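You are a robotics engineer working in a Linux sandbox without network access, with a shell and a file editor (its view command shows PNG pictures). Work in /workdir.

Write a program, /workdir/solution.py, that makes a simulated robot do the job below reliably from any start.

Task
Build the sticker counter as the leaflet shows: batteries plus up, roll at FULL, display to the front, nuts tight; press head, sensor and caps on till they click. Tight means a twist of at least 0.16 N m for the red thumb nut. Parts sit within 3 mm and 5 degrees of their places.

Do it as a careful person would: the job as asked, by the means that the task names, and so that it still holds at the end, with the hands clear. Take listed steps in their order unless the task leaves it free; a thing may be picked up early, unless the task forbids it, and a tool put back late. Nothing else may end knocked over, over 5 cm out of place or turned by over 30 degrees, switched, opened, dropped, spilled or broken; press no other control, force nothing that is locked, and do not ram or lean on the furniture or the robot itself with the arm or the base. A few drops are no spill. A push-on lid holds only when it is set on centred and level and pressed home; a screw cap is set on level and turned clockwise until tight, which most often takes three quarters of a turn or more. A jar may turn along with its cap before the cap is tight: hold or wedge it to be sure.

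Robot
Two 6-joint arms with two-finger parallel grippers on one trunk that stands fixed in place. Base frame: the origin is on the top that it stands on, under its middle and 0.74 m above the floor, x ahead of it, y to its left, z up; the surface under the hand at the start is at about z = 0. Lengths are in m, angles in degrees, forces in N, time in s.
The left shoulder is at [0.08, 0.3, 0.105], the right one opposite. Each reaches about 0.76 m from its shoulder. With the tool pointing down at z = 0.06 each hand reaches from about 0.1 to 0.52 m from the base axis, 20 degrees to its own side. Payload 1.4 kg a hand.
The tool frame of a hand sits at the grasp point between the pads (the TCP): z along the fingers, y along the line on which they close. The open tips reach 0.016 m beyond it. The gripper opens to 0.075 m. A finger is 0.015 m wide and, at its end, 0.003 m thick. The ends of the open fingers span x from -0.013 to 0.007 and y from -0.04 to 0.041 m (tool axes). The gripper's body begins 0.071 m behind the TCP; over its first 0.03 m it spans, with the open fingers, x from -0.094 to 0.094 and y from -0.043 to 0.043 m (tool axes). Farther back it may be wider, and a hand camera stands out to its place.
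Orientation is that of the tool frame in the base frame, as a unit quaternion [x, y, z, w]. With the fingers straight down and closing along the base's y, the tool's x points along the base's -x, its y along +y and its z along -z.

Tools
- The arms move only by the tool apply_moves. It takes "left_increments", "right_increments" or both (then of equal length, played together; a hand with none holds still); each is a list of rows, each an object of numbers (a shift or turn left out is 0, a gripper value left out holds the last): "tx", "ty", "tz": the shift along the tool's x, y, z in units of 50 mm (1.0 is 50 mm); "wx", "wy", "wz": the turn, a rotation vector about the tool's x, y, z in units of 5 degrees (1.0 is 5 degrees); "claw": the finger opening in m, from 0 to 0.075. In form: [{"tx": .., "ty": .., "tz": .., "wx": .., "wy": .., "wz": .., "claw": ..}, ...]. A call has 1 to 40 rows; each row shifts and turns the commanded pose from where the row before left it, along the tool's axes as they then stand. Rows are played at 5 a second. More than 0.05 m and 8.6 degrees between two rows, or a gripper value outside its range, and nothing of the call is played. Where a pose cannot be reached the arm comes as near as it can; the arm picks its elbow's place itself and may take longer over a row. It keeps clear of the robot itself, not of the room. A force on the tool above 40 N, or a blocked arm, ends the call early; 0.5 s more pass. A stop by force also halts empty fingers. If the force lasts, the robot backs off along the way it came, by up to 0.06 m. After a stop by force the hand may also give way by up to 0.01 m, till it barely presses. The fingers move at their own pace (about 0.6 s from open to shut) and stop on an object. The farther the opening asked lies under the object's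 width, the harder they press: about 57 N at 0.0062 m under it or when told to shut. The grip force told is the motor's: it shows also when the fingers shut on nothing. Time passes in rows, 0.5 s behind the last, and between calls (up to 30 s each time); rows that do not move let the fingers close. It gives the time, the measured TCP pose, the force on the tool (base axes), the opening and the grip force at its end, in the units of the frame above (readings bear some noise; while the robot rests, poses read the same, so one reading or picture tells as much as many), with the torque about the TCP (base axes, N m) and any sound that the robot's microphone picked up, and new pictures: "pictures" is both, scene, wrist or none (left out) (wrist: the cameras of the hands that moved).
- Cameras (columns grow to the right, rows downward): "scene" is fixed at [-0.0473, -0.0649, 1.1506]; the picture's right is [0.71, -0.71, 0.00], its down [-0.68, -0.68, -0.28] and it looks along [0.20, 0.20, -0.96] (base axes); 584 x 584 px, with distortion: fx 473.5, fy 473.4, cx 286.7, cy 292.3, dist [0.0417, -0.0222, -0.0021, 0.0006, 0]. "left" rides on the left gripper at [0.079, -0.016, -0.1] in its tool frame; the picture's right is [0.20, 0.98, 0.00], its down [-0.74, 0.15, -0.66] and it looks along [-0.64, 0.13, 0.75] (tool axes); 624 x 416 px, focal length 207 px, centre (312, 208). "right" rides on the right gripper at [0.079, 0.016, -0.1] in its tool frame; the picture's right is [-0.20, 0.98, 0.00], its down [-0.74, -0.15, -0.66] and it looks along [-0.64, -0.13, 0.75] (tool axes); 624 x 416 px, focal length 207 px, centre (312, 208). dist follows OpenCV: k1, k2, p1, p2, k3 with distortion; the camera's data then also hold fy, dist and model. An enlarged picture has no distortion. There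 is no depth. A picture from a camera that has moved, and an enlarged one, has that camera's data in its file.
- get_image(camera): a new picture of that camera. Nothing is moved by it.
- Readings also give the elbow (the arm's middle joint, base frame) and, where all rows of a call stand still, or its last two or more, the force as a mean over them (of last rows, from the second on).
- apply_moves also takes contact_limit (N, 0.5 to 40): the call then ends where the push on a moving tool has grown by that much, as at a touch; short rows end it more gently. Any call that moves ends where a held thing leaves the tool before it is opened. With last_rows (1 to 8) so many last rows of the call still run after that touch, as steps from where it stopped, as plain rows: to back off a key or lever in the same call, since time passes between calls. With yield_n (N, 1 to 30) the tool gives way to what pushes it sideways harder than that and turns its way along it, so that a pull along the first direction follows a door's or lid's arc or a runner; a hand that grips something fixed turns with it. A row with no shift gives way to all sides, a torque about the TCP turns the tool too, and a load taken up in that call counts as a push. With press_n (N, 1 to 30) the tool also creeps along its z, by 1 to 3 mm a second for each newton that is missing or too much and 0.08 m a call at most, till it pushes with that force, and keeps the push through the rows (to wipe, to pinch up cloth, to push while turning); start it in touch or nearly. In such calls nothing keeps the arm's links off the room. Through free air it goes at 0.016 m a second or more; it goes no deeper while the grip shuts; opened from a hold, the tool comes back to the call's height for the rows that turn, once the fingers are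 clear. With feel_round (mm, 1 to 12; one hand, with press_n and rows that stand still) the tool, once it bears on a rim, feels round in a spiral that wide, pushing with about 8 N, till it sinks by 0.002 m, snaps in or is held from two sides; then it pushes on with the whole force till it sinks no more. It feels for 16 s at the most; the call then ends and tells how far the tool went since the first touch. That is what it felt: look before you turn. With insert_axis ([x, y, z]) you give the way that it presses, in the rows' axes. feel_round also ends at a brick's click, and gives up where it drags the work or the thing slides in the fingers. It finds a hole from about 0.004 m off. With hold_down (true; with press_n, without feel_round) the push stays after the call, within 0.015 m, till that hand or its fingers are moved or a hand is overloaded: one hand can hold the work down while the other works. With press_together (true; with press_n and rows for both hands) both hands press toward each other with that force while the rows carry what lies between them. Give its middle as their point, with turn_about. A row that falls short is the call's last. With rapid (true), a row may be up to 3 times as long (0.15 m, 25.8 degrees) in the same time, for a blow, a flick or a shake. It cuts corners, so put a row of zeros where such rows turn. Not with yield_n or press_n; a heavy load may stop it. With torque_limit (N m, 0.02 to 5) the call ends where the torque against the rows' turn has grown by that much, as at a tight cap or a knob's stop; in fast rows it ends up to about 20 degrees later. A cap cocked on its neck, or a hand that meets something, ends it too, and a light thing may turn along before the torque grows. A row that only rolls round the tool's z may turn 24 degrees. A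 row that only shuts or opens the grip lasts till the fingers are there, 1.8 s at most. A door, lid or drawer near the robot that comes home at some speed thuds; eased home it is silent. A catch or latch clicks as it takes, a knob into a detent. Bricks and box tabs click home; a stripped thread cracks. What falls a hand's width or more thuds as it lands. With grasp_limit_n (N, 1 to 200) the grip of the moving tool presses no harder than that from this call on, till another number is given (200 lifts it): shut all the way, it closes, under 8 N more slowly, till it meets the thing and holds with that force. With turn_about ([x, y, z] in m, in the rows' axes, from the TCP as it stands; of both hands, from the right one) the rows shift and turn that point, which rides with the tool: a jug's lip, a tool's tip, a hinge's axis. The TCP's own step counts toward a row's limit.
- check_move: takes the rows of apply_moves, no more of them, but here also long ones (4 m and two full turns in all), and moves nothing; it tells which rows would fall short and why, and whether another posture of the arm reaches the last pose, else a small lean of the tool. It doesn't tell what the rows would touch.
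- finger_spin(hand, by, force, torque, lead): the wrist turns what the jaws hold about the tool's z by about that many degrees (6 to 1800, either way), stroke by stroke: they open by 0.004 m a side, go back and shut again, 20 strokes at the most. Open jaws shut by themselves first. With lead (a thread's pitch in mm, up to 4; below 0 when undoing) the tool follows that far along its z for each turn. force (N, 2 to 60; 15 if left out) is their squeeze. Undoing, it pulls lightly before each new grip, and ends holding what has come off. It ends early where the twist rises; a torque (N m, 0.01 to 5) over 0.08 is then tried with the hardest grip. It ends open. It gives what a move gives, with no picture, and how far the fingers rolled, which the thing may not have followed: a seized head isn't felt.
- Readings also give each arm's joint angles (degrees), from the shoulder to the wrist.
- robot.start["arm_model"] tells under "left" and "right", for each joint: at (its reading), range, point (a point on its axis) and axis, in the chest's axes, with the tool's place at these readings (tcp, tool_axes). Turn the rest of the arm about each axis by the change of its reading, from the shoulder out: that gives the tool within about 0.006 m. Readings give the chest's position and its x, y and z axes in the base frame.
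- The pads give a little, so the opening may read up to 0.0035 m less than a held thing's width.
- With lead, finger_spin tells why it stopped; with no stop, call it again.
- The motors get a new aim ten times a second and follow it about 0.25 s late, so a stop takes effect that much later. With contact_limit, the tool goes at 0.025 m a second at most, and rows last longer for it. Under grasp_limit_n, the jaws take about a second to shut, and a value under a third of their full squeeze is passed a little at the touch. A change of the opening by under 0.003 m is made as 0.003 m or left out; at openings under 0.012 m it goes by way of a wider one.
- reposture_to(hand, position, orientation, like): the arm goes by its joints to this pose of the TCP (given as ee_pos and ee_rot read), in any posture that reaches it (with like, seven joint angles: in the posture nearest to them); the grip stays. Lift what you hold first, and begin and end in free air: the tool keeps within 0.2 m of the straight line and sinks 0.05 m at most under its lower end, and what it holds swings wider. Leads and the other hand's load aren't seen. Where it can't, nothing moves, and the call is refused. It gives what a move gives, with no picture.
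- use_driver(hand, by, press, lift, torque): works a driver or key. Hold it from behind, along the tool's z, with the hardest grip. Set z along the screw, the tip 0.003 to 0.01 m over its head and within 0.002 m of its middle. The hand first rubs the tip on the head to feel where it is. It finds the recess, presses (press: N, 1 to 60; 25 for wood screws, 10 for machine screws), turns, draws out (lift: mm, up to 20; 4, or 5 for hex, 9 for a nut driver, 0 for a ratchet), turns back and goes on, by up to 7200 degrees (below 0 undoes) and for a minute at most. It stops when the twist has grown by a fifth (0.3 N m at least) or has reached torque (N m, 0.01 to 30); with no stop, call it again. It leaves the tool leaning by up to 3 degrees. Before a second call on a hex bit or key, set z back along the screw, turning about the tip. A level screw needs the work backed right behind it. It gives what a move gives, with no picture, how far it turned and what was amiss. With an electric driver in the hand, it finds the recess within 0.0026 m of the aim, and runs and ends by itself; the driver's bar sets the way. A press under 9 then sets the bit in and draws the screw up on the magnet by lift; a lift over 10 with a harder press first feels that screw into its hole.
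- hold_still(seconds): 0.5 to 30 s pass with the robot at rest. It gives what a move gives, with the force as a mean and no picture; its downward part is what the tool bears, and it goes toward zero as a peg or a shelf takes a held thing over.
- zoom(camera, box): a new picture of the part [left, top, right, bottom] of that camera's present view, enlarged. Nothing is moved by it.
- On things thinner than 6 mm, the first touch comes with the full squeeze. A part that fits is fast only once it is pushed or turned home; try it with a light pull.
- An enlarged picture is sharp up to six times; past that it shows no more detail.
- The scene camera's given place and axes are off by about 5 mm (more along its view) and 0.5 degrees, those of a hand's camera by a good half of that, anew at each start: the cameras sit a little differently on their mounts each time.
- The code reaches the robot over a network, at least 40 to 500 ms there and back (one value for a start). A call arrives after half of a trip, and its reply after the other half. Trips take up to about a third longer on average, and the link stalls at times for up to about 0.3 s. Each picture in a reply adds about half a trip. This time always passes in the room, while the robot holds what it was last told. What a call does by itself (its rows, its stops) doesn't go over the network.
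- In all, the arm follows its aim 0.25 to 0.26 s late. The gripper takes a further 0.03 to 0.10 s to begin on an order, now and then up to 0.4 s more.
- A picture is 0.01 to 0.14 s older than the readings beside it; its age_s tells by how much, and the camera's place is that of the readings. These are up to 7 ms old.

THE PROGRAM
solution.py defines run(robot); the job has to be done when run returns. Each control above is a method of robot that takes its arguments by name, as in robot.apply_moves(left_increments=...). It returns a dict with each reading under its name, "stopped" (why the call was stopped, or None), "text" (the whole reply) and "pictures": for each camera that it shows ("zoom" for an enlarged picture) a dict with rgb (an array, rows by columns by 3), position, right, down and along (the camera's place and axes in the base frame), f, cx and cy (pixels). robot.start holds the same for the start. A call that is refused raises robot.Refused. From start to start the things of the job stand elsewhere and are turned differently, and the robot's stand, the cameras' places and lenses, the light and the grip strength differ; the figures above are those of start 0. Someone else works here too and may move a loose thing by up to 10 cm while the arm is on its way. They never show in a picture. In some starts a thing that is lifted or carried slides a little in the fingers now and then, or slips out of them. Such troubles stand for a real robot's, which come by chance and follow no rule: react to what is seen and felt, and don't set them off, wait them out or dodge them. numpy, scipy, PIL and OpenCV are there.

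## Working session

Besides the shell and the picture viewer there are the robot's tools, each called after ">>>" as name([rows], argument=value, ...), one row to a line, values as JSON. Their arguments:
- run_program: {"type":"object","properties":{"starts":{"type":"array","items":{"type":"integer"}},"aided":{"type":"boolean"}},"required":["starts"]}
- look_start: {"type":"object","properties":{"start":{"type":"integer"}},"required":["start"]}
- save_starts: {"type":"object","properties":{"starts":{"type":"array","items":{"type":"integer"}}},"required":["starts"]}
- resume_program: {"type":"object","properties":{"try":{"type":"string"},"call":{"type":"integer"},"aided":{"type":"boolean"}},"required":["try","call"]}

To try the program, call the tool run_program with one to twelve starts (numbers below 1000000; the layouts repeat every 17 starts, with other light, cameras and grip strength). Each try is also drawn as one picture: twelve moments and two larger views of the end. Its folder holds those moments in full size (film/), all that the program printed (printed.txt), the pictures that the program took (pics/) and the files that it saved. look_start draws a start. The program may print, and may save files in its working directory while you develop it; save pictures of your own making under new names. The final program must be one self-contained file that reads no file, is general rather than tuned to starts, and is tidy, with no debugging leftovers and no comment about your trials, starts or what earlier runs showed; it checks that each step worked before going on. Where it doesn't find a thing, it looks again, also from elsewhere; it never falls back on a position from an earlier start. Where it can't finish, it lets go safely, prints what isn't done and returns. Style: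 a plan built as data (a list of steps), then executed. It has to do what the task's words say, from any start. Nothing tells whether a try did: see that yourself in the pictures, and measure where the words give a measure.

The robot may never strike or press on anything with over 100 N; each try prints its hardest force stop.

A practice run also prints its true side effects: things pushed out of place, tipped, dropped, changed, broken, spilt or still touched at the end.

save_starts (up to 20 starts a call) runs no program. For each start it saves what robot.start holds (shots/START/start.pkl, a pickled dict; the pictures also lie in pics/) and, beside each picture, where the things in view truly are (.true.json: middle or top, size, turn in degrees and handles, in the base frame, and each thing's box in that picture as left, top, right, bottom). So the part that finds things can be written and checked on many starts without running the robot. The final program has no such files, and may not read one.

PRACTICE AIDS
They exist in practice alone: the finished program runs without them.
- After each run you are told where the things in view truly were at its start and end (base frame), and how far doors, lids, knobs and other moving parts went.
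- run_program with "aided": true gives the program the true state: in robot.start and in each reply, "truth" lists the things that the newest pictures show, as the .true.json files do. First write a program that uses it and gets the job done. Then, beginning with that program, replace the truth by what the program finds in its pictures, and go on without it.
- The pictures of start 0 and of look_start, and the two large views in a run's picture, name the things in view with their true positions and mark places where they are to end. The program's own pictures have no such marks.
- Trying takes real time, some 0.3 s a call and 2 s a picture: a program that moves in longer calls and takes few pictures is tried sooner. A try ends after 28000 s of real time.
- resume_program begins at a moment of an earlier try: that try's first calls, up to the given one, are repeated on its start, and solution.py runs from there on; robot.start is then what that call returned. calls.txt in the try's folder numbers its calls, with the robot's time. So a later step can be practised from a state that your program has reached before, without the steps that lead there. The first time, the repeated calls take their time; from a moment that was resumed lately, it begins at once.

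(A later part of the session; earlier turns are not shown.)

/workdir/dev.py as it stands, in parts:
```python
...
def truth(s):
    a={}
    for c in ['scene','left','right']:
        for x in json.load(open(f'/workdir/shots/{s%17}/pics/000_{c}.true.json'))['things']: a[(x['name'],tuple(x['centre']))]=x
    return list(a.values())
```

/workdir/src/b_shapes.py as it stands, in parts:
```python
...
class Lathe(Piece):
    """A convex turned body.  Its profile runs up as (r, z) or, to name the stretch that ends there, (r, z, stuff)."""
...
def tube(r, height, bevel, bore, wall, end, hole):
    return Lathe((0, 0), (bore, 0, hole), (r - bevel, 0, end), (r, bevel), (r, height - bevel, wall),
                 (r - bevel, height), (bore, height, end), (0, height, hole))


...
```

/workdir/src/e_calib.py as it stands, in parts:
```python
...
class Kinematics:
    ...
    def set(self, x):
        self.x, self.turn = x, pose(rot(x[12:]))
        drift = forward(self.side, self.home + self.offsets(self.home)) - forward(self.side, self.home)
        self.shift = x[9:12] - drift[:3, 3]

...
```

```bash
cd /workdir; cat geo5.py; sed -n '/^Kind = /,/^BOXES/p' old/src1/c_models.py; cat dev.py
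```

```text
from geo2 import *
import sys
def pts(piece,eye,step):
    e=[x[0] for x in piece.edges(eye,step)];return np.concatenate(e) if e else np.zeros((0,3))
class G(dict): __getattr__=dict.__getitem__
def wrapg(f): return lambda g:f(G(g))
MAKE={
'battery':(lambda g:[Lathe((0,0),(7-g.b,0),(7,g.b),(7,g.m),(7,g.h-g.c),(7-g.c,g.h),(0,g.h)),post(g.n,g.h,50)],dict(b=.6,m=35,h=48.5,c=.7,n=2.7),['b','m','h','c','n']),
'bush':(lambda g:[tube(14,g.h,g.c,g.b,0,0,0)],dict(h=12,c=.6,b=5.4),['h','c','b']),
'roller':(lambda g:[tube(9,g.h,g.c,g.b,0,0,0)],dict(h=36,c=.6,b=3.4),['h','c','b']),
'core':(lambda g:[tube(16,g.h,g.c,g.b,0,0,0)],dict(h=34,c=.3,b=13),['h','c','b']),
'roll':(lambda g:[tube(29,g.h,g.c,g.b,0,0,0),Ring(g.k,g.h)],dict(h=34,c=.3,b=13,k=14.5),['h','c','b','k']),
'cap':(lambda g:[Lathe((0,0),(7.5-g.b,0),(7.5,g.b),(7.5,g.h-g.c),(7.5-g.c,g.h),(0,g.h))],dict(h=12,c=1.1,b=.3),['h','c','b']),
'platter':(lambda g:[Lathe((0,0),(45-g.c,0),(45,g.c),(45,g.t-g.c),(45-g.c,g.t),(0,g.t)),Lathe((0,g.t),(g.r,g.t),(g.r,g.z),(g.rt,g.h),(g.b,g.h),(0,g.h))],dict(c=.4,t=4,r=12.3,z=33,rt=10.5,b=5.4,h=36),['t','r','z','rt','b','h']),
'flange':(lambda g:[Lathe((0,0),(42,0),(42,g.t),(0,g.t)),Lathe((0,g.t),(g.r,g.t),(g.r,g.h-g.c),(g.r-g.c,g.h),(g.b,g.h),(0,g.h))],dict(c=.5,t=3,r=12,b=5.4,h=15),['t','r','c','b','h']),
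'nut':(lambda g:[Lathe((0,g.z0),(g.r,g.z0),(g.r,g.z1),(0,g.z1)),Lathe((g.k,12),(g.k,g.h),(4.3+g.b,g.h),(0,g.h))],dict(r=13.4,z0=1,z1=11.8,k=6.8,h=13,b=0),['r','z0','z1','k','b']),
'sensor':(lambda g:[Block(g.x,(g.y-g.s)/2,g.f,g.h,y=k*(g.y+g.s)/4,soft=g.c) for k in(-1,1)]+[Block(g.x,g.y,0,g.f,soft=g.c)],dict(x=22,y=26,s=4,f=14,h=54,c=.8),['x','y','s','f','c']),
'head':(lambda g:[Block(g.x,g.y,0,g.h,soft=g.c),Wire([(-g.w,-g.y/2,g.a),(g.w,-g.y/2,g.a),(g.w,-g.y/2,g.b),(-g.w,-g.y/2,g.b),(-g.w,-g.y/2,g.a)],(1,0,1))],dict(x=55,y=31,h=62,c=.8,w=23,a=38,b=58),['x','y','c','w','a','b']),
}
if __name__=='__main__':
    job=state('runs/009_start0/state00.pkl') if 0 else None
    cases={};ims=[]
    for k,L in pickle.load(open('close_raw.pkl','rb')).items():
        for T,p,w,m in L: v=View(p);v.screens=[(hand_screen(w),inv(m))];cases.setdefault(k,[]).append((T,v))
    for k in sys.argv[1:] or MAKE:
        mk,g,keys=MAKE[k];mk=wrapg(mk);P=spread([.5,.5,3 if k in BOXES else .01],[4,4,4]);C=[]
        for T,v in cases[k]:
            F=[fit_edges(mk(g),shifted(T,np.array(d)*MM),[v],P,(8,4,2),spacing=4) for d in[(0,0,0),(0,0,2),(0,0,-2),(0,0,-5),(2,0,0),(-2,0,0),(0,3,0),(0,-3,0)]];C.append((max(F,key=lambda f:f.support).T,v))
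        print(k,end=' ');g=refine(mk,g,C,keys,P,8,(2,1),sd=1.)
        for T,v in C[:3]:
            f=fit_edges(mk(g),T,[v],P,(2,1),spacing=4);print('   %.2f'%f.support,f.T[:3,3]/MM,untwist(f.T)[:2]/DEG)
            ims.append(up(draw(v,mk(g),f.T,1.5,px=6))[:,156:780])
    mont(ims,'v/a.png',3,1)
Kind = namedtuple("Kind", "count model height radius")
KINDS = {
    "battery": Kind(2, [Drum(6.85, 0, 33.7, "green", inner=7), Drum(6.85, 33.7, 48.3, "gold", inner=3.5, rims=(False, True)),
                        Ring(2.6, 50)], 50, 7),
    "sensor": Kind(1, [Block(21.8, 10.7, 0, 54, "yellow", y=k * 7.55) for k in (-1, 1)] + [Block(21, 6, 0, 20, "yellow")], 54, 17),
    "head": Kind(1, [Block(55, 31, 0, 62, "side"), Patch(53, 29, 62, "grey")], 62, 32),
    "bush": Kind(2, [Drum(13.85, 0, 12, "gold", inner=6), Ring(5.15, 12, "hole")], 12, 14),
    "platter": Kind(2, [Drum(45.1, 0, 2, "orange", inner=12), Drum(12.25, 2, 32.6, "orange", inner=13),
                        Ring(10.45, 36, "orange", inner=6), Ring(5.1, 36, "hole")], 36, 45),
    "roll": Kind(1, [Drum(28.85, 0, 34, "print", inner=29), Ring(28, 34, "cream", inner=16), Ring(12.7, 34, "hole")], 34, 29),
    "core": Kind(1, [Drum(15.8, 0, 34, "brown", inner=13), Ring(12.6, 34, "hole")], 34, 16),
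    "flange": Kind(2, [Drum(42.1, 0, 3, "clear", inner=13, rims=(False, True)), Drum(11.9, 3, 14.6, "blue", inner=6),
                       Ring(5.05, 15, "hole")], 15, 42),
    "nut": Kind(2, [Drum(13.45, 1.5, 12, "red", inner=8), Ring(7.1, 13, "gold", inner=4.5), Ring(4.1, 13, "hole")], 13, 14),
    "roller": Kind(3, [Drum(8.95, 0, 36, "shade", inner=9), Ring(8.95, 36, "white", inner=4), Ring(3.05, 36, "bore")], 36, 9),
    "cap": Kind(3, [Drum(7.3, 0, 11.3, "black")], 12, 7.5),
}

BOXES = ("head", "sensor")
import pickle,glob,os,json,numpy as np,cv2
np.set_printoptions(precision=2,suppress=True,linewidth=200)
def rd(f): return cv2.imread(f)[...,::-1].copy()
def load(d,pics=True):
    """start, calls of a recorded try, with the pictures put back"""
    start,log=pickle.load(open(d+'/rec.pkl','rb'))
    files=sorted(glob.glob(d+'/pics/*.png'),key=lambda f:int(os.path.basename(f).split('_')[0]))
    first=[f for f in files if os.path.basename(f).startswith('000')];files=[f for f in files if f not in first]
    for c,p in start.get('pictures',{}).items():
        if os.path.exists(f'{d}/pics/000_{c}.png'): p['file']=f'{d}/pics/000_{c}.png';p['rgb']=rd(p['file'])
    n=sum(len(r.get('pictures',{})) for _,_,r in log if isinstance(r,dict));files=files[len(files)-n:] if n else []
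    for name,kw,r in log:
        if isinstance(r,dict):
            for c,p in r.get('pictures',{}).items():
                f=next(f for f in files if f.endswith(c+'.png'));files.remove(f);p['file']=f
                if pics: p['rgb']=rd(f)
    return start,log
class Replay:
    class Refused(Exception): pass
    class End(BaseException): pass
    def __init__(s,d,stop=None): s.start,s.log=load(d,False);s.i=0;s.stop=stop or len(s.log)
    def __getattr__(s,name):
        def call(**kw):
            if s.i>=s.stop: raise s.End()
            n,k,r=s.log[s.i];s.i+=1
            if n!=name: raise s.End(f'call {s.i}: {n} recorded, {name} asked')
            if isinstance(r,str): raise s.Refused(r)
            r=dict(r);r['pictures']={c:dict(p,rgb=rd(p['file'])) for c,p in r.get('pictures',{}).items()}
            return r
        return call
def truth(s):
    a={}
    for c in ['scene','left','right']:
        for x in json.load(open(f'/workdir/shots/{s%17}/pics/000_{c}.true.json'))['things']: a[(x['name'],tuple(x['centre']))]=x
    return list(a.values())
```

View /workdir/start0/pics/000_scene.png

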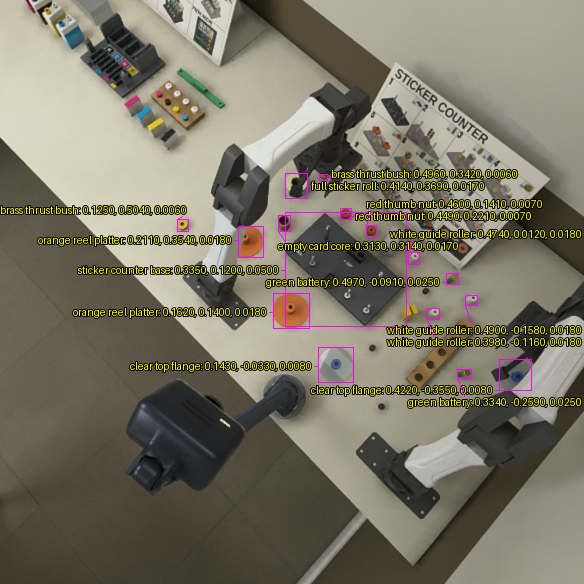

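```bash
cd /workdir; python3 - <<'E'
import re
s=open('src/b_shapes.py').read()
s=s.replace('''    return Lathe((0, 0), (bore, 0, hole), (r - bevel, 0, end), (r, bevel), (r, height - bevel, wall),
                 (r - bevel, height), (bore, height, end), (0, height, hole))''','''    return Lathe((0, 0), (bore, 0, hole), (r, 0, end), (r, height - bevel, wall),
                 (r - bevel, height), (bore, height, end), (0, height, hole))''')
open('src/b_shapes.py','w').write(s)
E
cat geo2.py | head -50; time python3 geo5.py core roll cap; python3 -c "
import cv2;im=cv2.imread('v/a.png');print(im.shape);cv2.imwrite('v/a.png',cv2.resize(im,None,fx=.7,fy=.7,interpolation=cv2.INTER_AREA))"
```

```text
from ds import *
def pts(piece,eye,step): 
    e=[x[0] for x in piece.edges(eye,step)];return np.concatenate(e) if e else np.zeros((0,3))
def refine(make,g,cases,keys,prior,rounds=5,reaches=(3,2),sd=2.):
    g=dict(g)
    for rnd in range(rounds):
        M=make(g);Ms=[make({**g,k:g[k]+.01}) for k in keys];H=np.eye(len(keys))/sd**2;b=np.zeros(len(keys));rr=[];sup=[]
        for T0,v in cases:
            f=fit_edges(M,T0,[v],prior,reaches,spacing=3);T=f.T;L=outline(M,T,v,3)
            if len(L.X)<20 or f.support<.4: continue
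            sup.append(f.support);off,wt=edge_candidates(v,M,L,4);sg=2. if rnd<rounds-2 else 1.;sh=wt*np.exp(-.5*(off/sg)**2);tot=sh.sum(1);r=(sh*off).sum(1)/(tot+1e-9);W=tot/(tot+.15)/1.5**2
            C=inv(v.T)@T;eye=inv(C)[:3,3];Xc=put(C,L.X);rate=np.c_[L.normal,-(L.normal*Xc[:,:2]).sum(1)/Xc[:,2]]@C[:3,:3]*v.f/Xc[:,2:];J=np.c_[np.cross(L.X,rate),rate]
            G=np.zeros((len(r),len(keys)))
            for k in set(L.piece):
                st=3*max(norm(M[k].centre-eye),.05)/v.f;A=pts(M[k],eye,st);sel=np.where(L.piece==k)[0];idx=norm(L.X[sel,None]-A[None]).argmin(1)
                for j,m in enumerate(Ms):
                    Bq=pts(m[k],eye,st)
                    if Bq.shape==A.shape: G[sel,j]=((Bq-A)[idx]*rate[sel]).sum(1)/.01
            A=J.T@(J*W[:,None])+prior;Bm=J.T@(G*W[:,None]);e=J.T@(W*r)-prior@untwist(inv(T0)@T)
            H+=G.T@(G*W[:,None])-Bm.T@np.linalg.solve(A,Bm);b+=G.T@(W*r)-Bm.T@np.linalg.solve(A,e);rr.append(np.sqrt((W*r*r).sum()/W.sum()))
        for k,x in zip(keys,np.linalg.solve(H,b)*1.3): g[k]+=x
    print('n',len(rr),'rms %.2f sup %.2f'%(np.mean(rr),np.mean(sup)),' '.join('%s=%.2f(%.2f)'%(k,g[k],s) for k,s in zip(keys,np.sqrt(np.diag(np.linalg.inv(H))))))
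    return g
def overlay(v,M,T,r,out=220):
    X=put(T,np.mean([p.centre for p in M],0));im,k,c=crop(v,X,r,out)
    for u in outline(M,T,v,3*k+1).uv: cv2.circle(im,tuple(np.round(((u-c)/k+out/2)*16).astype(int)),8,(255,0,255),-1,cv2.LINE_AA,4)
    return im
MAKE={
'bush':(lambda g:[Drum(g['r'],g['z0'],g['z1'],'brass',rims=(True,False)),Ring(g['rt'],12),Ring(g['b'],12)],dict(r=14,z0=.5,z1=11.3,rt=13.3,b=5.6),['r','z0','z1','rt','b']),
'platter':(lambda g:[Drum(g['R'],g['z0'],g['t'],'o'),Drum(g['r'],g['t'],g['z1'],'o'),Ring(g['rt'],36),Ring(g['b'],36)],dict(R=45,z0=0,t=3,r=12,z1=33,rt=10.5,b=5.6),['R','t','r','z1','rt','b']),
'flange':(lambda g:[Drum(g['R'],0,g['t'],'o',rims=(False,True)),Drum(g['r'],g['z0'],g['z1'],'o'),Ring(g['b'],15)],dict(R=42,t=3,r=12,z0=3,z1=15,b=5.6),['R','t','r','z0','z1','b']),
'roll':(lambda g:[Drum(g['r'],0,g['h'],'o'),Ring(g['c'],g['h']),Ring(g['b'],g['h'])],dict(r=29,h=34,c=16,b=13.5),['r','h','c','b']),
'core':(lambda g:[Drum(g['r'],0,g['h'],'o'),Ring(g['b'],g['h'])],dict(r=16,h=34,b=13.5),['r','h','b']),
'roller':(lambda g:[Drum(g['r'],0,g['h'],'o'),Ring(g['b'],g['h'])],dict(r=9,h=36,b=3.5),['r','h','b']),
'battery':(lambda g:[Drum(g['r'],0,g['m'],'o'),Drum(g['r'],g['m'],g['h'],'o',rims=(False,True)),Ring(g['b'],50)],dict(r=7,m=35,h=48.5,b=2.7),['r','m','h','b']),
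'nut':(lambda g:[Drum(g['r'],g['z0'],g['h'],'o'),Ring(g['c'],g['h2']),Ring(g['b'],g['h2'])],dict(r=13.5,z0=0,h=12,h2=13,c=7,b=4.5),['r','z0','h','h2','c','b']),
'cap':(lambda g:[Drum(g['r'],0,g['h'],'o')],dict(r=7.5,h=11.5),['r','h']),
}
if __name__=='__main__':
    cases={k:[] for k in MAKE}
    for d in RUNS:
        K,B,views,P=dataset(d)
        for k,T,t in P:
            X=np.array(t['centre']);c=[(norm(X-v.T[:3,3]),i) for i,v in enumerate(views) if v.f>300 and v.shows(X+np.array([[0,0,0],[.02,0,0],[-.02,0,0],[0,.02,0],[0,-.02,0]])).all()]
            cases[k]+=[(dd,T,views[i]) for dd,i in sorted(c)[:3]]
            cases[k]=sorted(cases[k],key=lambda a:a[0])[:24]
    ims=[]
    for k,(mk,g,keys) in MAKE.items():
        print(k,end=' ');C=[c[1:] for c in cases[k]];P=spread([.4,.4,.01],[2,2,.7]);g=refine(mk,g,C,keys,P,8,(4,2))
        ims.append([overlay(v,mk(g),fit_edges(mk(g),T,[v],P,(4,2)).T,{'platter':.055,'flange':.05,'roll':.045,'battery':.035,'core':.03,'roller':.028}.get(k,.022),200) for T,v in C[::5][:2]])
core n 3 rms 0.38 sup 0.77 h=34.42(0.06) c=0.07(0.02) b=12.84(0.02)
   0.79 [314.3  315.09  -2.62] [0.39 0.06]
   0.78 [314.02 315.22  -1.89] [0.45 0.22]
   0.72 [313.42 316.31  -1.5 ] [0.51 0.48]
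roll n 3 rms 0.54 sup 0.67 h=33.87(0.08) c=0.15(0.03) b=12.63(0.03) k=14.47(0.03)
   0.73 [412.84 371.53  -0.02] [0.46 0.23]
   0.68 [413.76 369.76  -0.11] [0.52 0.17]
   0.58 [413.63 370.05  -0.57] [0.63 0.24]
cap n 3 rms 0.59 sup 0.63 h=11.25(0.05) c=0.07(0.02) b=-0.06(0.03)
   0.63 [234.04 -72.37   2.88] [-0.69  0.83]
   0.64 [234.12 -73.51   4.02] [-0.75  0.63]
   0.58 [234.24 -73.35   3.49] [-1.5  -0.04]
(1872, 1872, 3)
real	0m7.808s
user	0m7.592s
sys	0m0.286s
```

View /workdir/v/a.png

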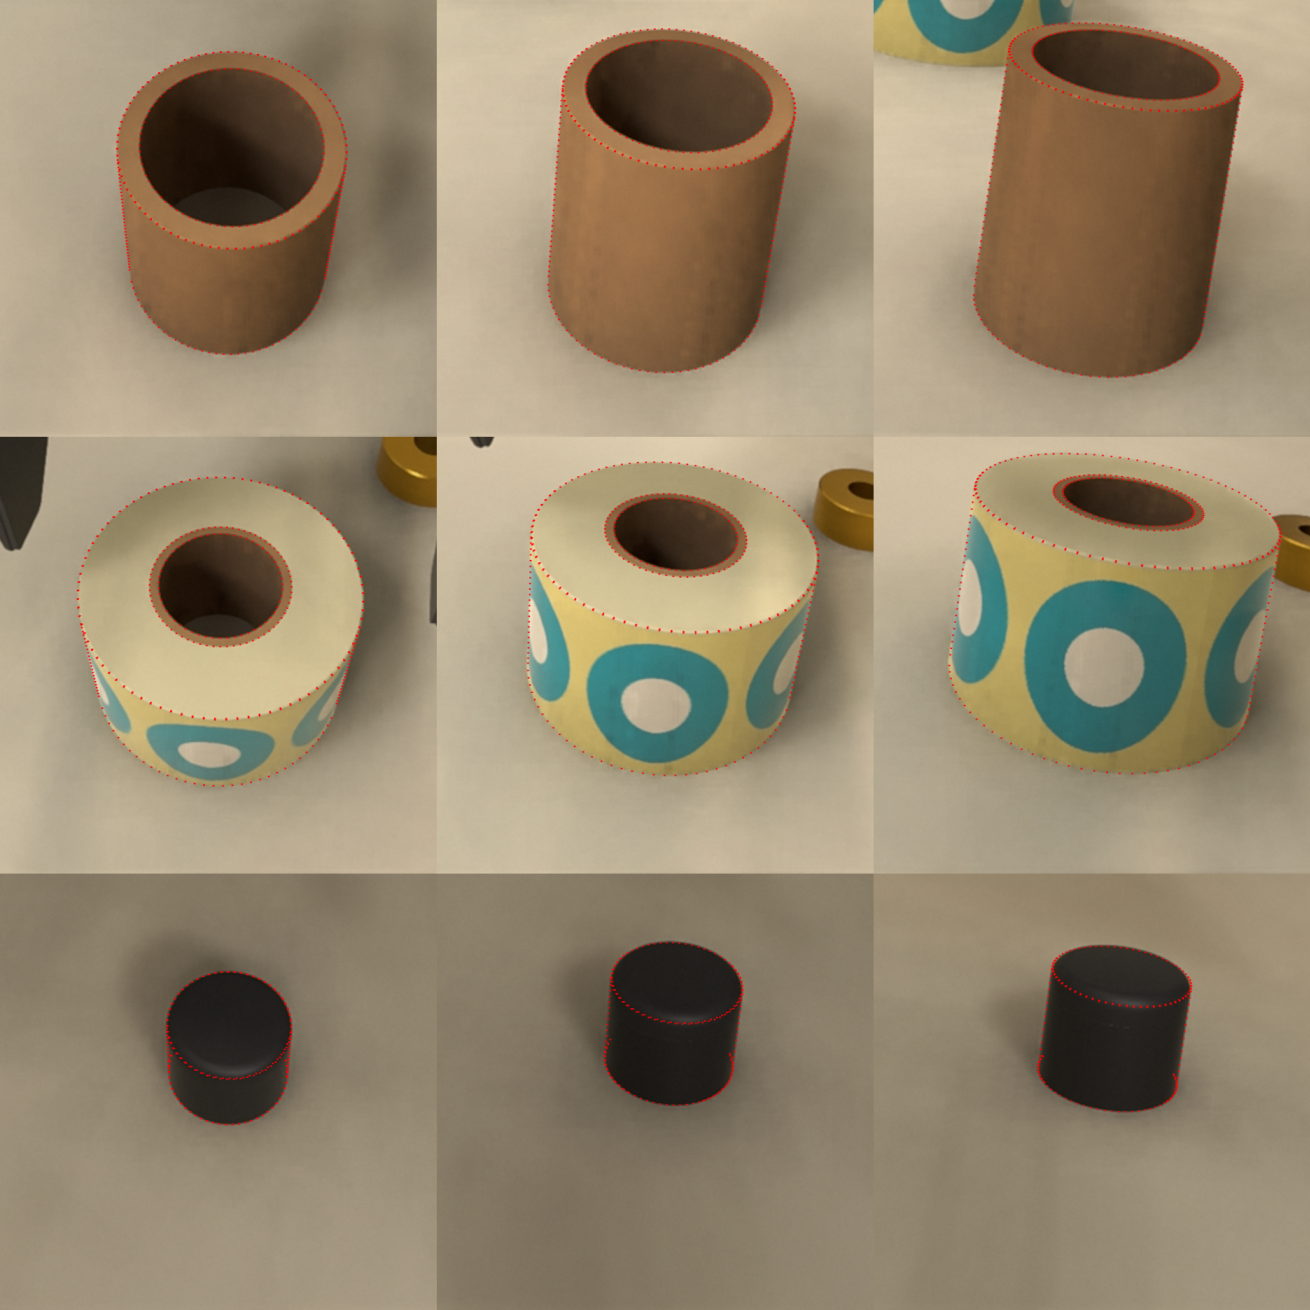

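```bash
cd /workdir; time python3 geo5.py platter flange nut; python3 -c "
import cv2;im=cv2.imread('v/a.png');cv2.imwrite('v/a.png',cv2.resize(im,None,fx=.7,fy=.7,interpolation=cv2.INTER_AREA))"; cp v/a.png v/b.png; python3 geo5.py sensor head;  python3 -c "
import cv2;im=cv2.imread('v/a.png');cv2.imwrite('v/a.png',cv2.resize(im,None,fx=.7,fy=.7,interpolation=cv2.INTER_AREA))"
```

```text
platter n 3 rms 0.51 sup 0.68 t=4.24(0.08) r=12.26(0.04) z=34.29(0.12) rt=10.25(0.06) b=5.17(0.07) h=36.43(0.10)
   0.63 [161.35 135.55   1.82] [-0.71  0.66]
   0.67 [163.14 142.81   4.8 ] [0.83 0.56]
   0.76 [162.28 144.13   5.11] [0.98 0.41]
flange n 3 rms 0.64 sup 0.66 t=2.56(0.10) r=11.92(0.02) c=0.00(0.03) b=5.22(0.05) h=14.50(0.09)
   0.68 [ 421.32 -355.89   -0.8 ] [-0.88  0.1 ]
   0.68 [ 423.42 -354.8    -1.14] [-0.55  0.03]
   0.60 [ 424.01 -355.26   -1.33] [-0.75 -0.1 ]
nut n 3 rms 0.84 sup 0.51 r=12.99(0.10) z0=2.49(0.09) z1=12.22(0.03) k=6.73(0.05) b=-0.19(0.04)
   0.49 [445.2  219.84   6.03] [0.51 0.41]
   0.54 [444.74 224.01   3.48] [0.01 0.52]
   0.51 [449.59 222.81  -0.69] [-0.54 -0.97]
sensor n 3 rms 0.63 sup 0.58 x=22.02(0.05) y=26.09(0.09) s=4.01(0.08) f=15.11(0.07) c=0.39(0.12)
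   0.65 [355.29 -71.    -0.3 ] [ 0.64 -0.17]
   0.54 [356.9  -75.94   1.87] [-0.41  0.91]
   0.57 [355.64 -77.5    3.  ] [-0.63  0.67]
head n 3 rms 0.36 sup 0.66 x=54.77(0.13) y=31.10(0.07) c=0.61(0.21) w=22.84(0.06) a=38.46(0.07) b=58.53(0.07)
   0.68 [461.45  80.34   0.42] [-0.38 -0.65]
   0.67 [462.71  79.58   0.28] [0.28 0.2 ]
   0.61 [463.46  81.32  -0.74] [-0.09 -1.23]
real	0m7.847s
user	0m7.801s
sys	0m0.220s
```

View /workdir/v/b.png

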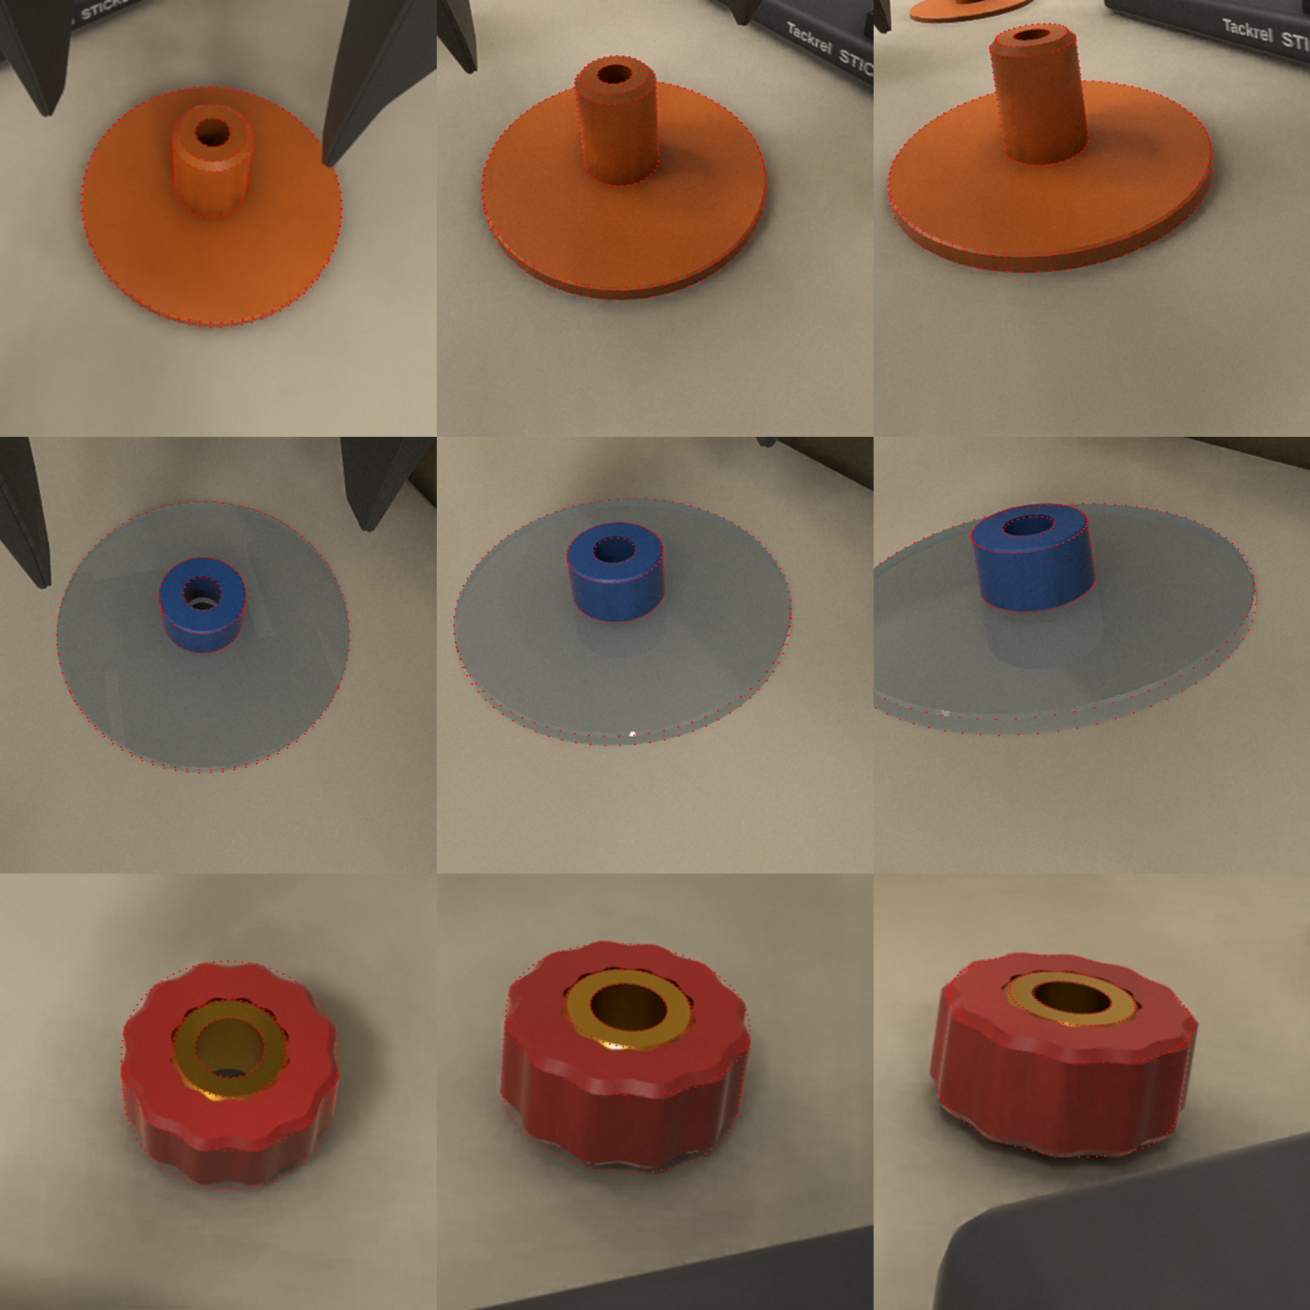

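View /workdir/v/a.png

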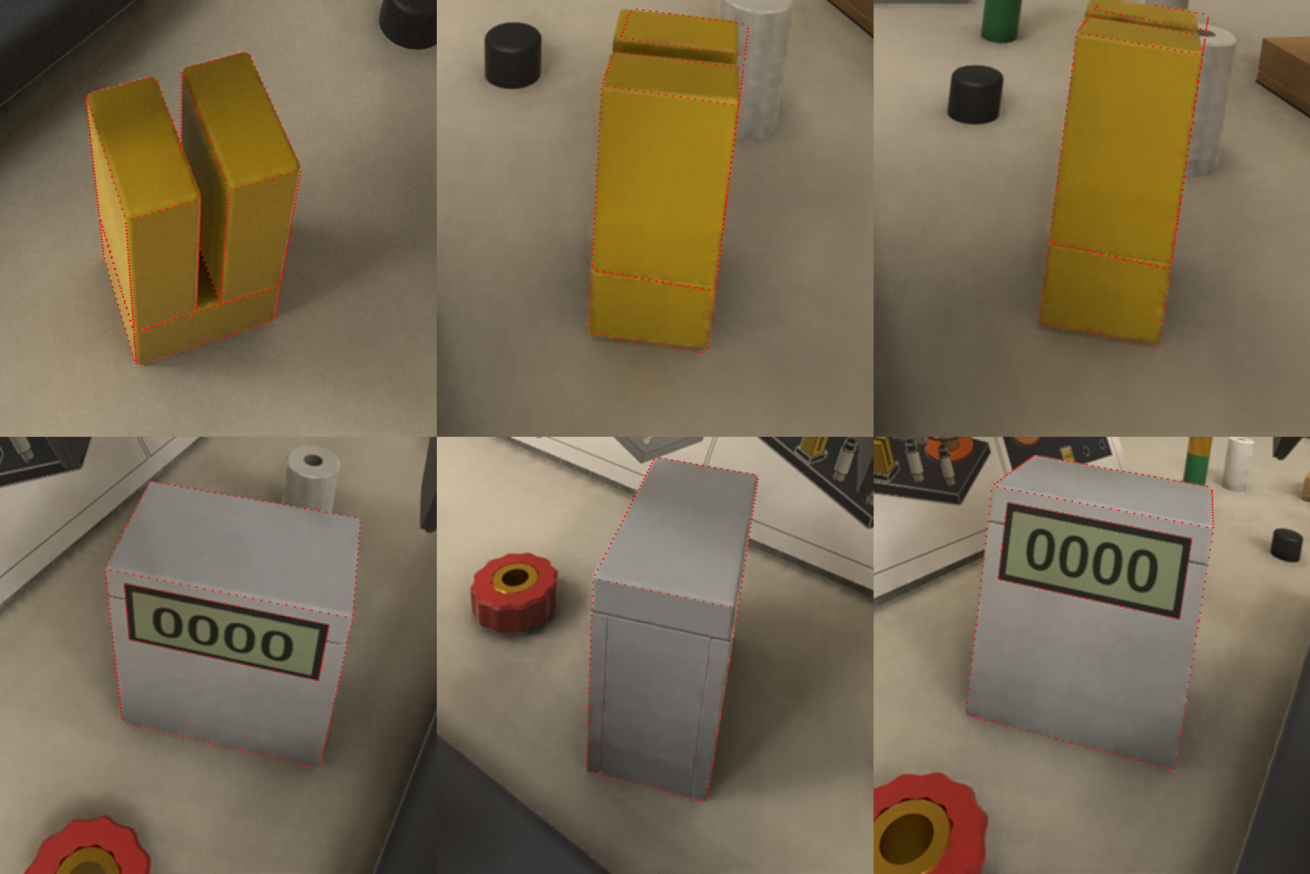

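```bash
cd /workdir; python3 -c "
from dev import *
seen=set()
for t in truth(0):
    if t['name'] not in seen: seen.add(t['name']);print({k:v for k,v in t.items() if k!='box'})
"; cat d1.py; cat w1.py | head -40; cat ds.py | head -40; nproc; free -m
```

```text
{'name': 'sticker counter base', 'centre': [0.335, 0.12, 0.05], 'size': [0.28, 0.15, 0.1], 'yaw': -90.0, 'tilt': 0, 'foot_top_z': [0.0, 0.1]}
{'name': 'brass thrust bush', 'centre': [0.496, 0.342, 0.006], 'size': [0.028, 0.027, 0.012], 'yaw': 122.0, 'tilt': 0, 'foot_top_z': [0.0, 0.012]}
{'name': 'orange reel platter', 'centre': [0.211, 0.354, 0.018], 'size': [0.09, 0.088, 0.036], 'yaw': 152.0, 'tilt': 0, 'foot_top_z': [0.0, 0.036]}
{'name': 'clear top flange', 'centre': [0.143, -0.033, 0.008], 'size': [0.084, 0.082, 0.015], 'yaw': -82.0, 'tilt': 0, 'foot_top_z': [0.0, 0.015]}
{'name': 'full sticker roll', 'centre': [0.414, 0.369, 0.017], 'size': [0.058, 0.057, 0.034], 'yaw': 142.0, 'tilt': 0, 'foot_top_z': [0.0, 0.034]}
{'name': 'empty card core', 'centre': [0.313, 0.314, 0.017], 'size': [0.032, 0.032, 0.034], 'yaw': -179.0, 'tilt': 0, 'foot_top_z': [0.0, 0.034]}
{'name': 'white guide roller', 'centre': [0.49, -0.158, 0.018], 'size': [0.018, 0.018, 0.036], 'yaw': 141.0, 'tilt': 0, 'foot_top_z': [0.0, 0.036]}
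{'name': 'green battery', 'centre': [0.334, -0.259, 0.025], 'size': [0.014, 0.014, 0.05], 'yaw': -14.0, 'tilt': 0, 'foot_top_z': [0.0, 0.05]}
{'name': 'red thumb nut', 'centre': [0.449, 0.221, 0.007], 'size': [0.028, 0.026, 0.013], 'yaw': -154.0, 'tilt': 0, 'foot_top_z': [0.0, 0.013]}
from ds import *
import time,sys
def prep(d,full=True):
    K,B,views,P=dataset(d)
    if full: views=[v for v in views if v.f<300]
    for h in SIDE:
        V=[v for v in views if v.side==h];W=[table_colour(v,B) for v in V];w=np.median([x for x in W if x is not None],0)
        for v,x in zip(V,W): v.white=w if x is None else w+np.clip(x[1]-w[1],-.3,.3)
    return K,B,views,P
def detect(B,views):
    bare,seen=bare_table(views);big=cv2.dilate(np.uint8(fixtures(bare)),disc(.008))>0
    X=grid(MAP_X,MAP_Y,[.01]).reshape(*bare.shape,3);ok=(np.min([norm(X[...,:2]-shoulder(h)[:2]) for h in SIDE],0)<.66)&(BASE[0].distance(put(inv(B),X))>.004)&(X[...,0]>0)
    others=[(BASE,B)];res={}
    for k in['platter','flange','roll','head','sensor','nut','battery','core','bush','cap','roller']:
        small=KINDS[k].radius<25
        C=sorted([appraise(k,T,views,others) for T in peaks(k,views,ok*np.where(big&small,.3,1),3*KINDS[k].count+2)],key=lambda c:-c[0]);C=[c for i,c in enumerate(C) if all(norm(c[1][:3,3]-e[1][:3,3])>.02 for e in C[:i])];res[k]=[c[:2] for c in C]
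        for c,T,_ in C[:KINDS[k].count]:
            if c>.4: others.append((KINDS[k].model,T));ok&=np.min([p.distance(put(inv(T),X*[1,1,.1])) for p in KINDS[k].model],0)>.005
    return res
if __name__=='__main__':
  for d in RUNS[int(sys.argv[1])::2]:
    t=time.time();K,B,views,P=prep(d,len(sys.argv)<3);s='%s: '%d[-3:];res=detect(B,views)
    for k,C in res.items():
        n=KINDS[k].count;tr=[T for kk,T,_ in P if kk==k];e=lambda T:min(norm(T[:3,3]-x[:3,3]) for x in tr)*1000 if tr else 99
        s+=k[:4]+' '+','.join('%d%s'%(c*100,('' if e(T)<4 else '(%d)'%e(T) if e(T)<15 else '?' if len(tr)>=n else '')) for c,T in C[:n])+'|'+','.join('%d%s'%(c*100,'!!' if e(T)<12 else '') for c,T in C[n:n+1])+' '
    print(s,'%.0fs'%(time.time()-t),flush=True);pickle.dump(res,open(d+'/det.pkl','wb'))
from ds import *
import time
def prep(d):
    K,B,views,P=dataset(d);views=[v for v in views if v.f<300]
    for h in SIDE:
        V=[v for v in views if v.side==h];w=np.median([table_colour(v,[(BASE,B)]) for v in V],0)
        for v in V: v.white=table_colour(v,[(BASE,B)],w)
    return K,B,views,P
if __name__=='__main__':
  ims=[]
  for d in RUNS:
    K,B,views,P=prep(d);W=World();W.base=Thing('base',B);res=pickle.load(open(d+'/det.pkl','rb'))
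    W.parts=[Thing(k,T,c) for k,C in res.items() for c,T in C[:KINDS[k].count] if c>.4]
    t=time.time();W.learn(views);t1=time.time();W.chart();print(d,t1-t,time.time()-t1)
    im=cv2.applyColorMap(np.uint8(np.sqrt(W.top/.41)*255),cv2.COLORMAP_JET)[...,::-1].copy();im[W.footprints(.001)]=255;ims.append(im[::-1,::-1].copy())
  mont(ims,"v/a.png",3,.75)
from lib import *
KIND={'brass thrust bush':'bush','orange reel platter':'platter','clear top flange':'flange','full sticker roll':'roll','empty card core':'core','white guide roller':'roller','green battery':'battery','red thumb nut':'nut'}
def kind(n): return KIND.get(n,'cap' if 'cap' in n else n)
def dataset(d):
    K,B,V=pickle.load(open(d+'/cal.pkl','rb'));views=[]
    for vs in V:
        for h,T,f in vs:
            p=json.load(open(f[:-3]+'json'));p['rgb']=rd(f);v=View(p);v.T=T;v.side=h;v.file=f;v.screens=[(hand_screen(0),inv(K[h].mount))];views.append(v)
    s=int(d.split('start')[1])
    return K,B,views,[(kind(t['name']),upright(*t['centre'][:2],0,t['yaw']*DEG),t) for t in truth(s) if 'base' not in t['name']]
def crop(v,X,r,out=200):
    c=v.project(np.array([X]))[0];k=r*v.f/put(inv(v.T),X)[2]*2/out
    return cv2.warpAffine(v.rgb,np.array([[k,0,c[0]-k*out/2],[0,k,c[1]-k*out/2]]),(out,out),flags=cv2.WARP_INVERSE_MAP|cv2.INTER_CUBIC).clip(0,255).astype(np.uint8),k,c
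RUNS=sorted(glob.glob('/workdir/runs/006_*'))
if __name__=='__main__':
    ims={}
    for d in RUNS:
        K,B,views,P=dataset(d)
        for k,T,t in P:
            X=np.array(t['centre']);c=[(put(inv(v.T),X)[2]/v.f,i) for i,v in enumerate(views) if v.shows(X+np.array([[0,0,0],[.02,0,0],[-.02,0,0],[0,.02,0],[0,-.02,0]])).all()]
            if c: ims.setdefault(k,[]).append((min(c)[0],crop(views[min(c)[1]],X,.62*max(t['size'])+.004)[0]))
    print({k:len(v) for k,v in ims.items()},{t['name'] for s in range(17) for t in truth(s)})
    mont([sorted(v,key=lambda a:a[0])[min(i*2,len(v)-1)][1] for i in range(4) for k,v in ims.items()],'v/a.png',len(ims),1)
2
               total        used        free      shared  buff/cache   available
Mem:            3984         348        3506          13         350        3636
Swap:              0           0           0
```

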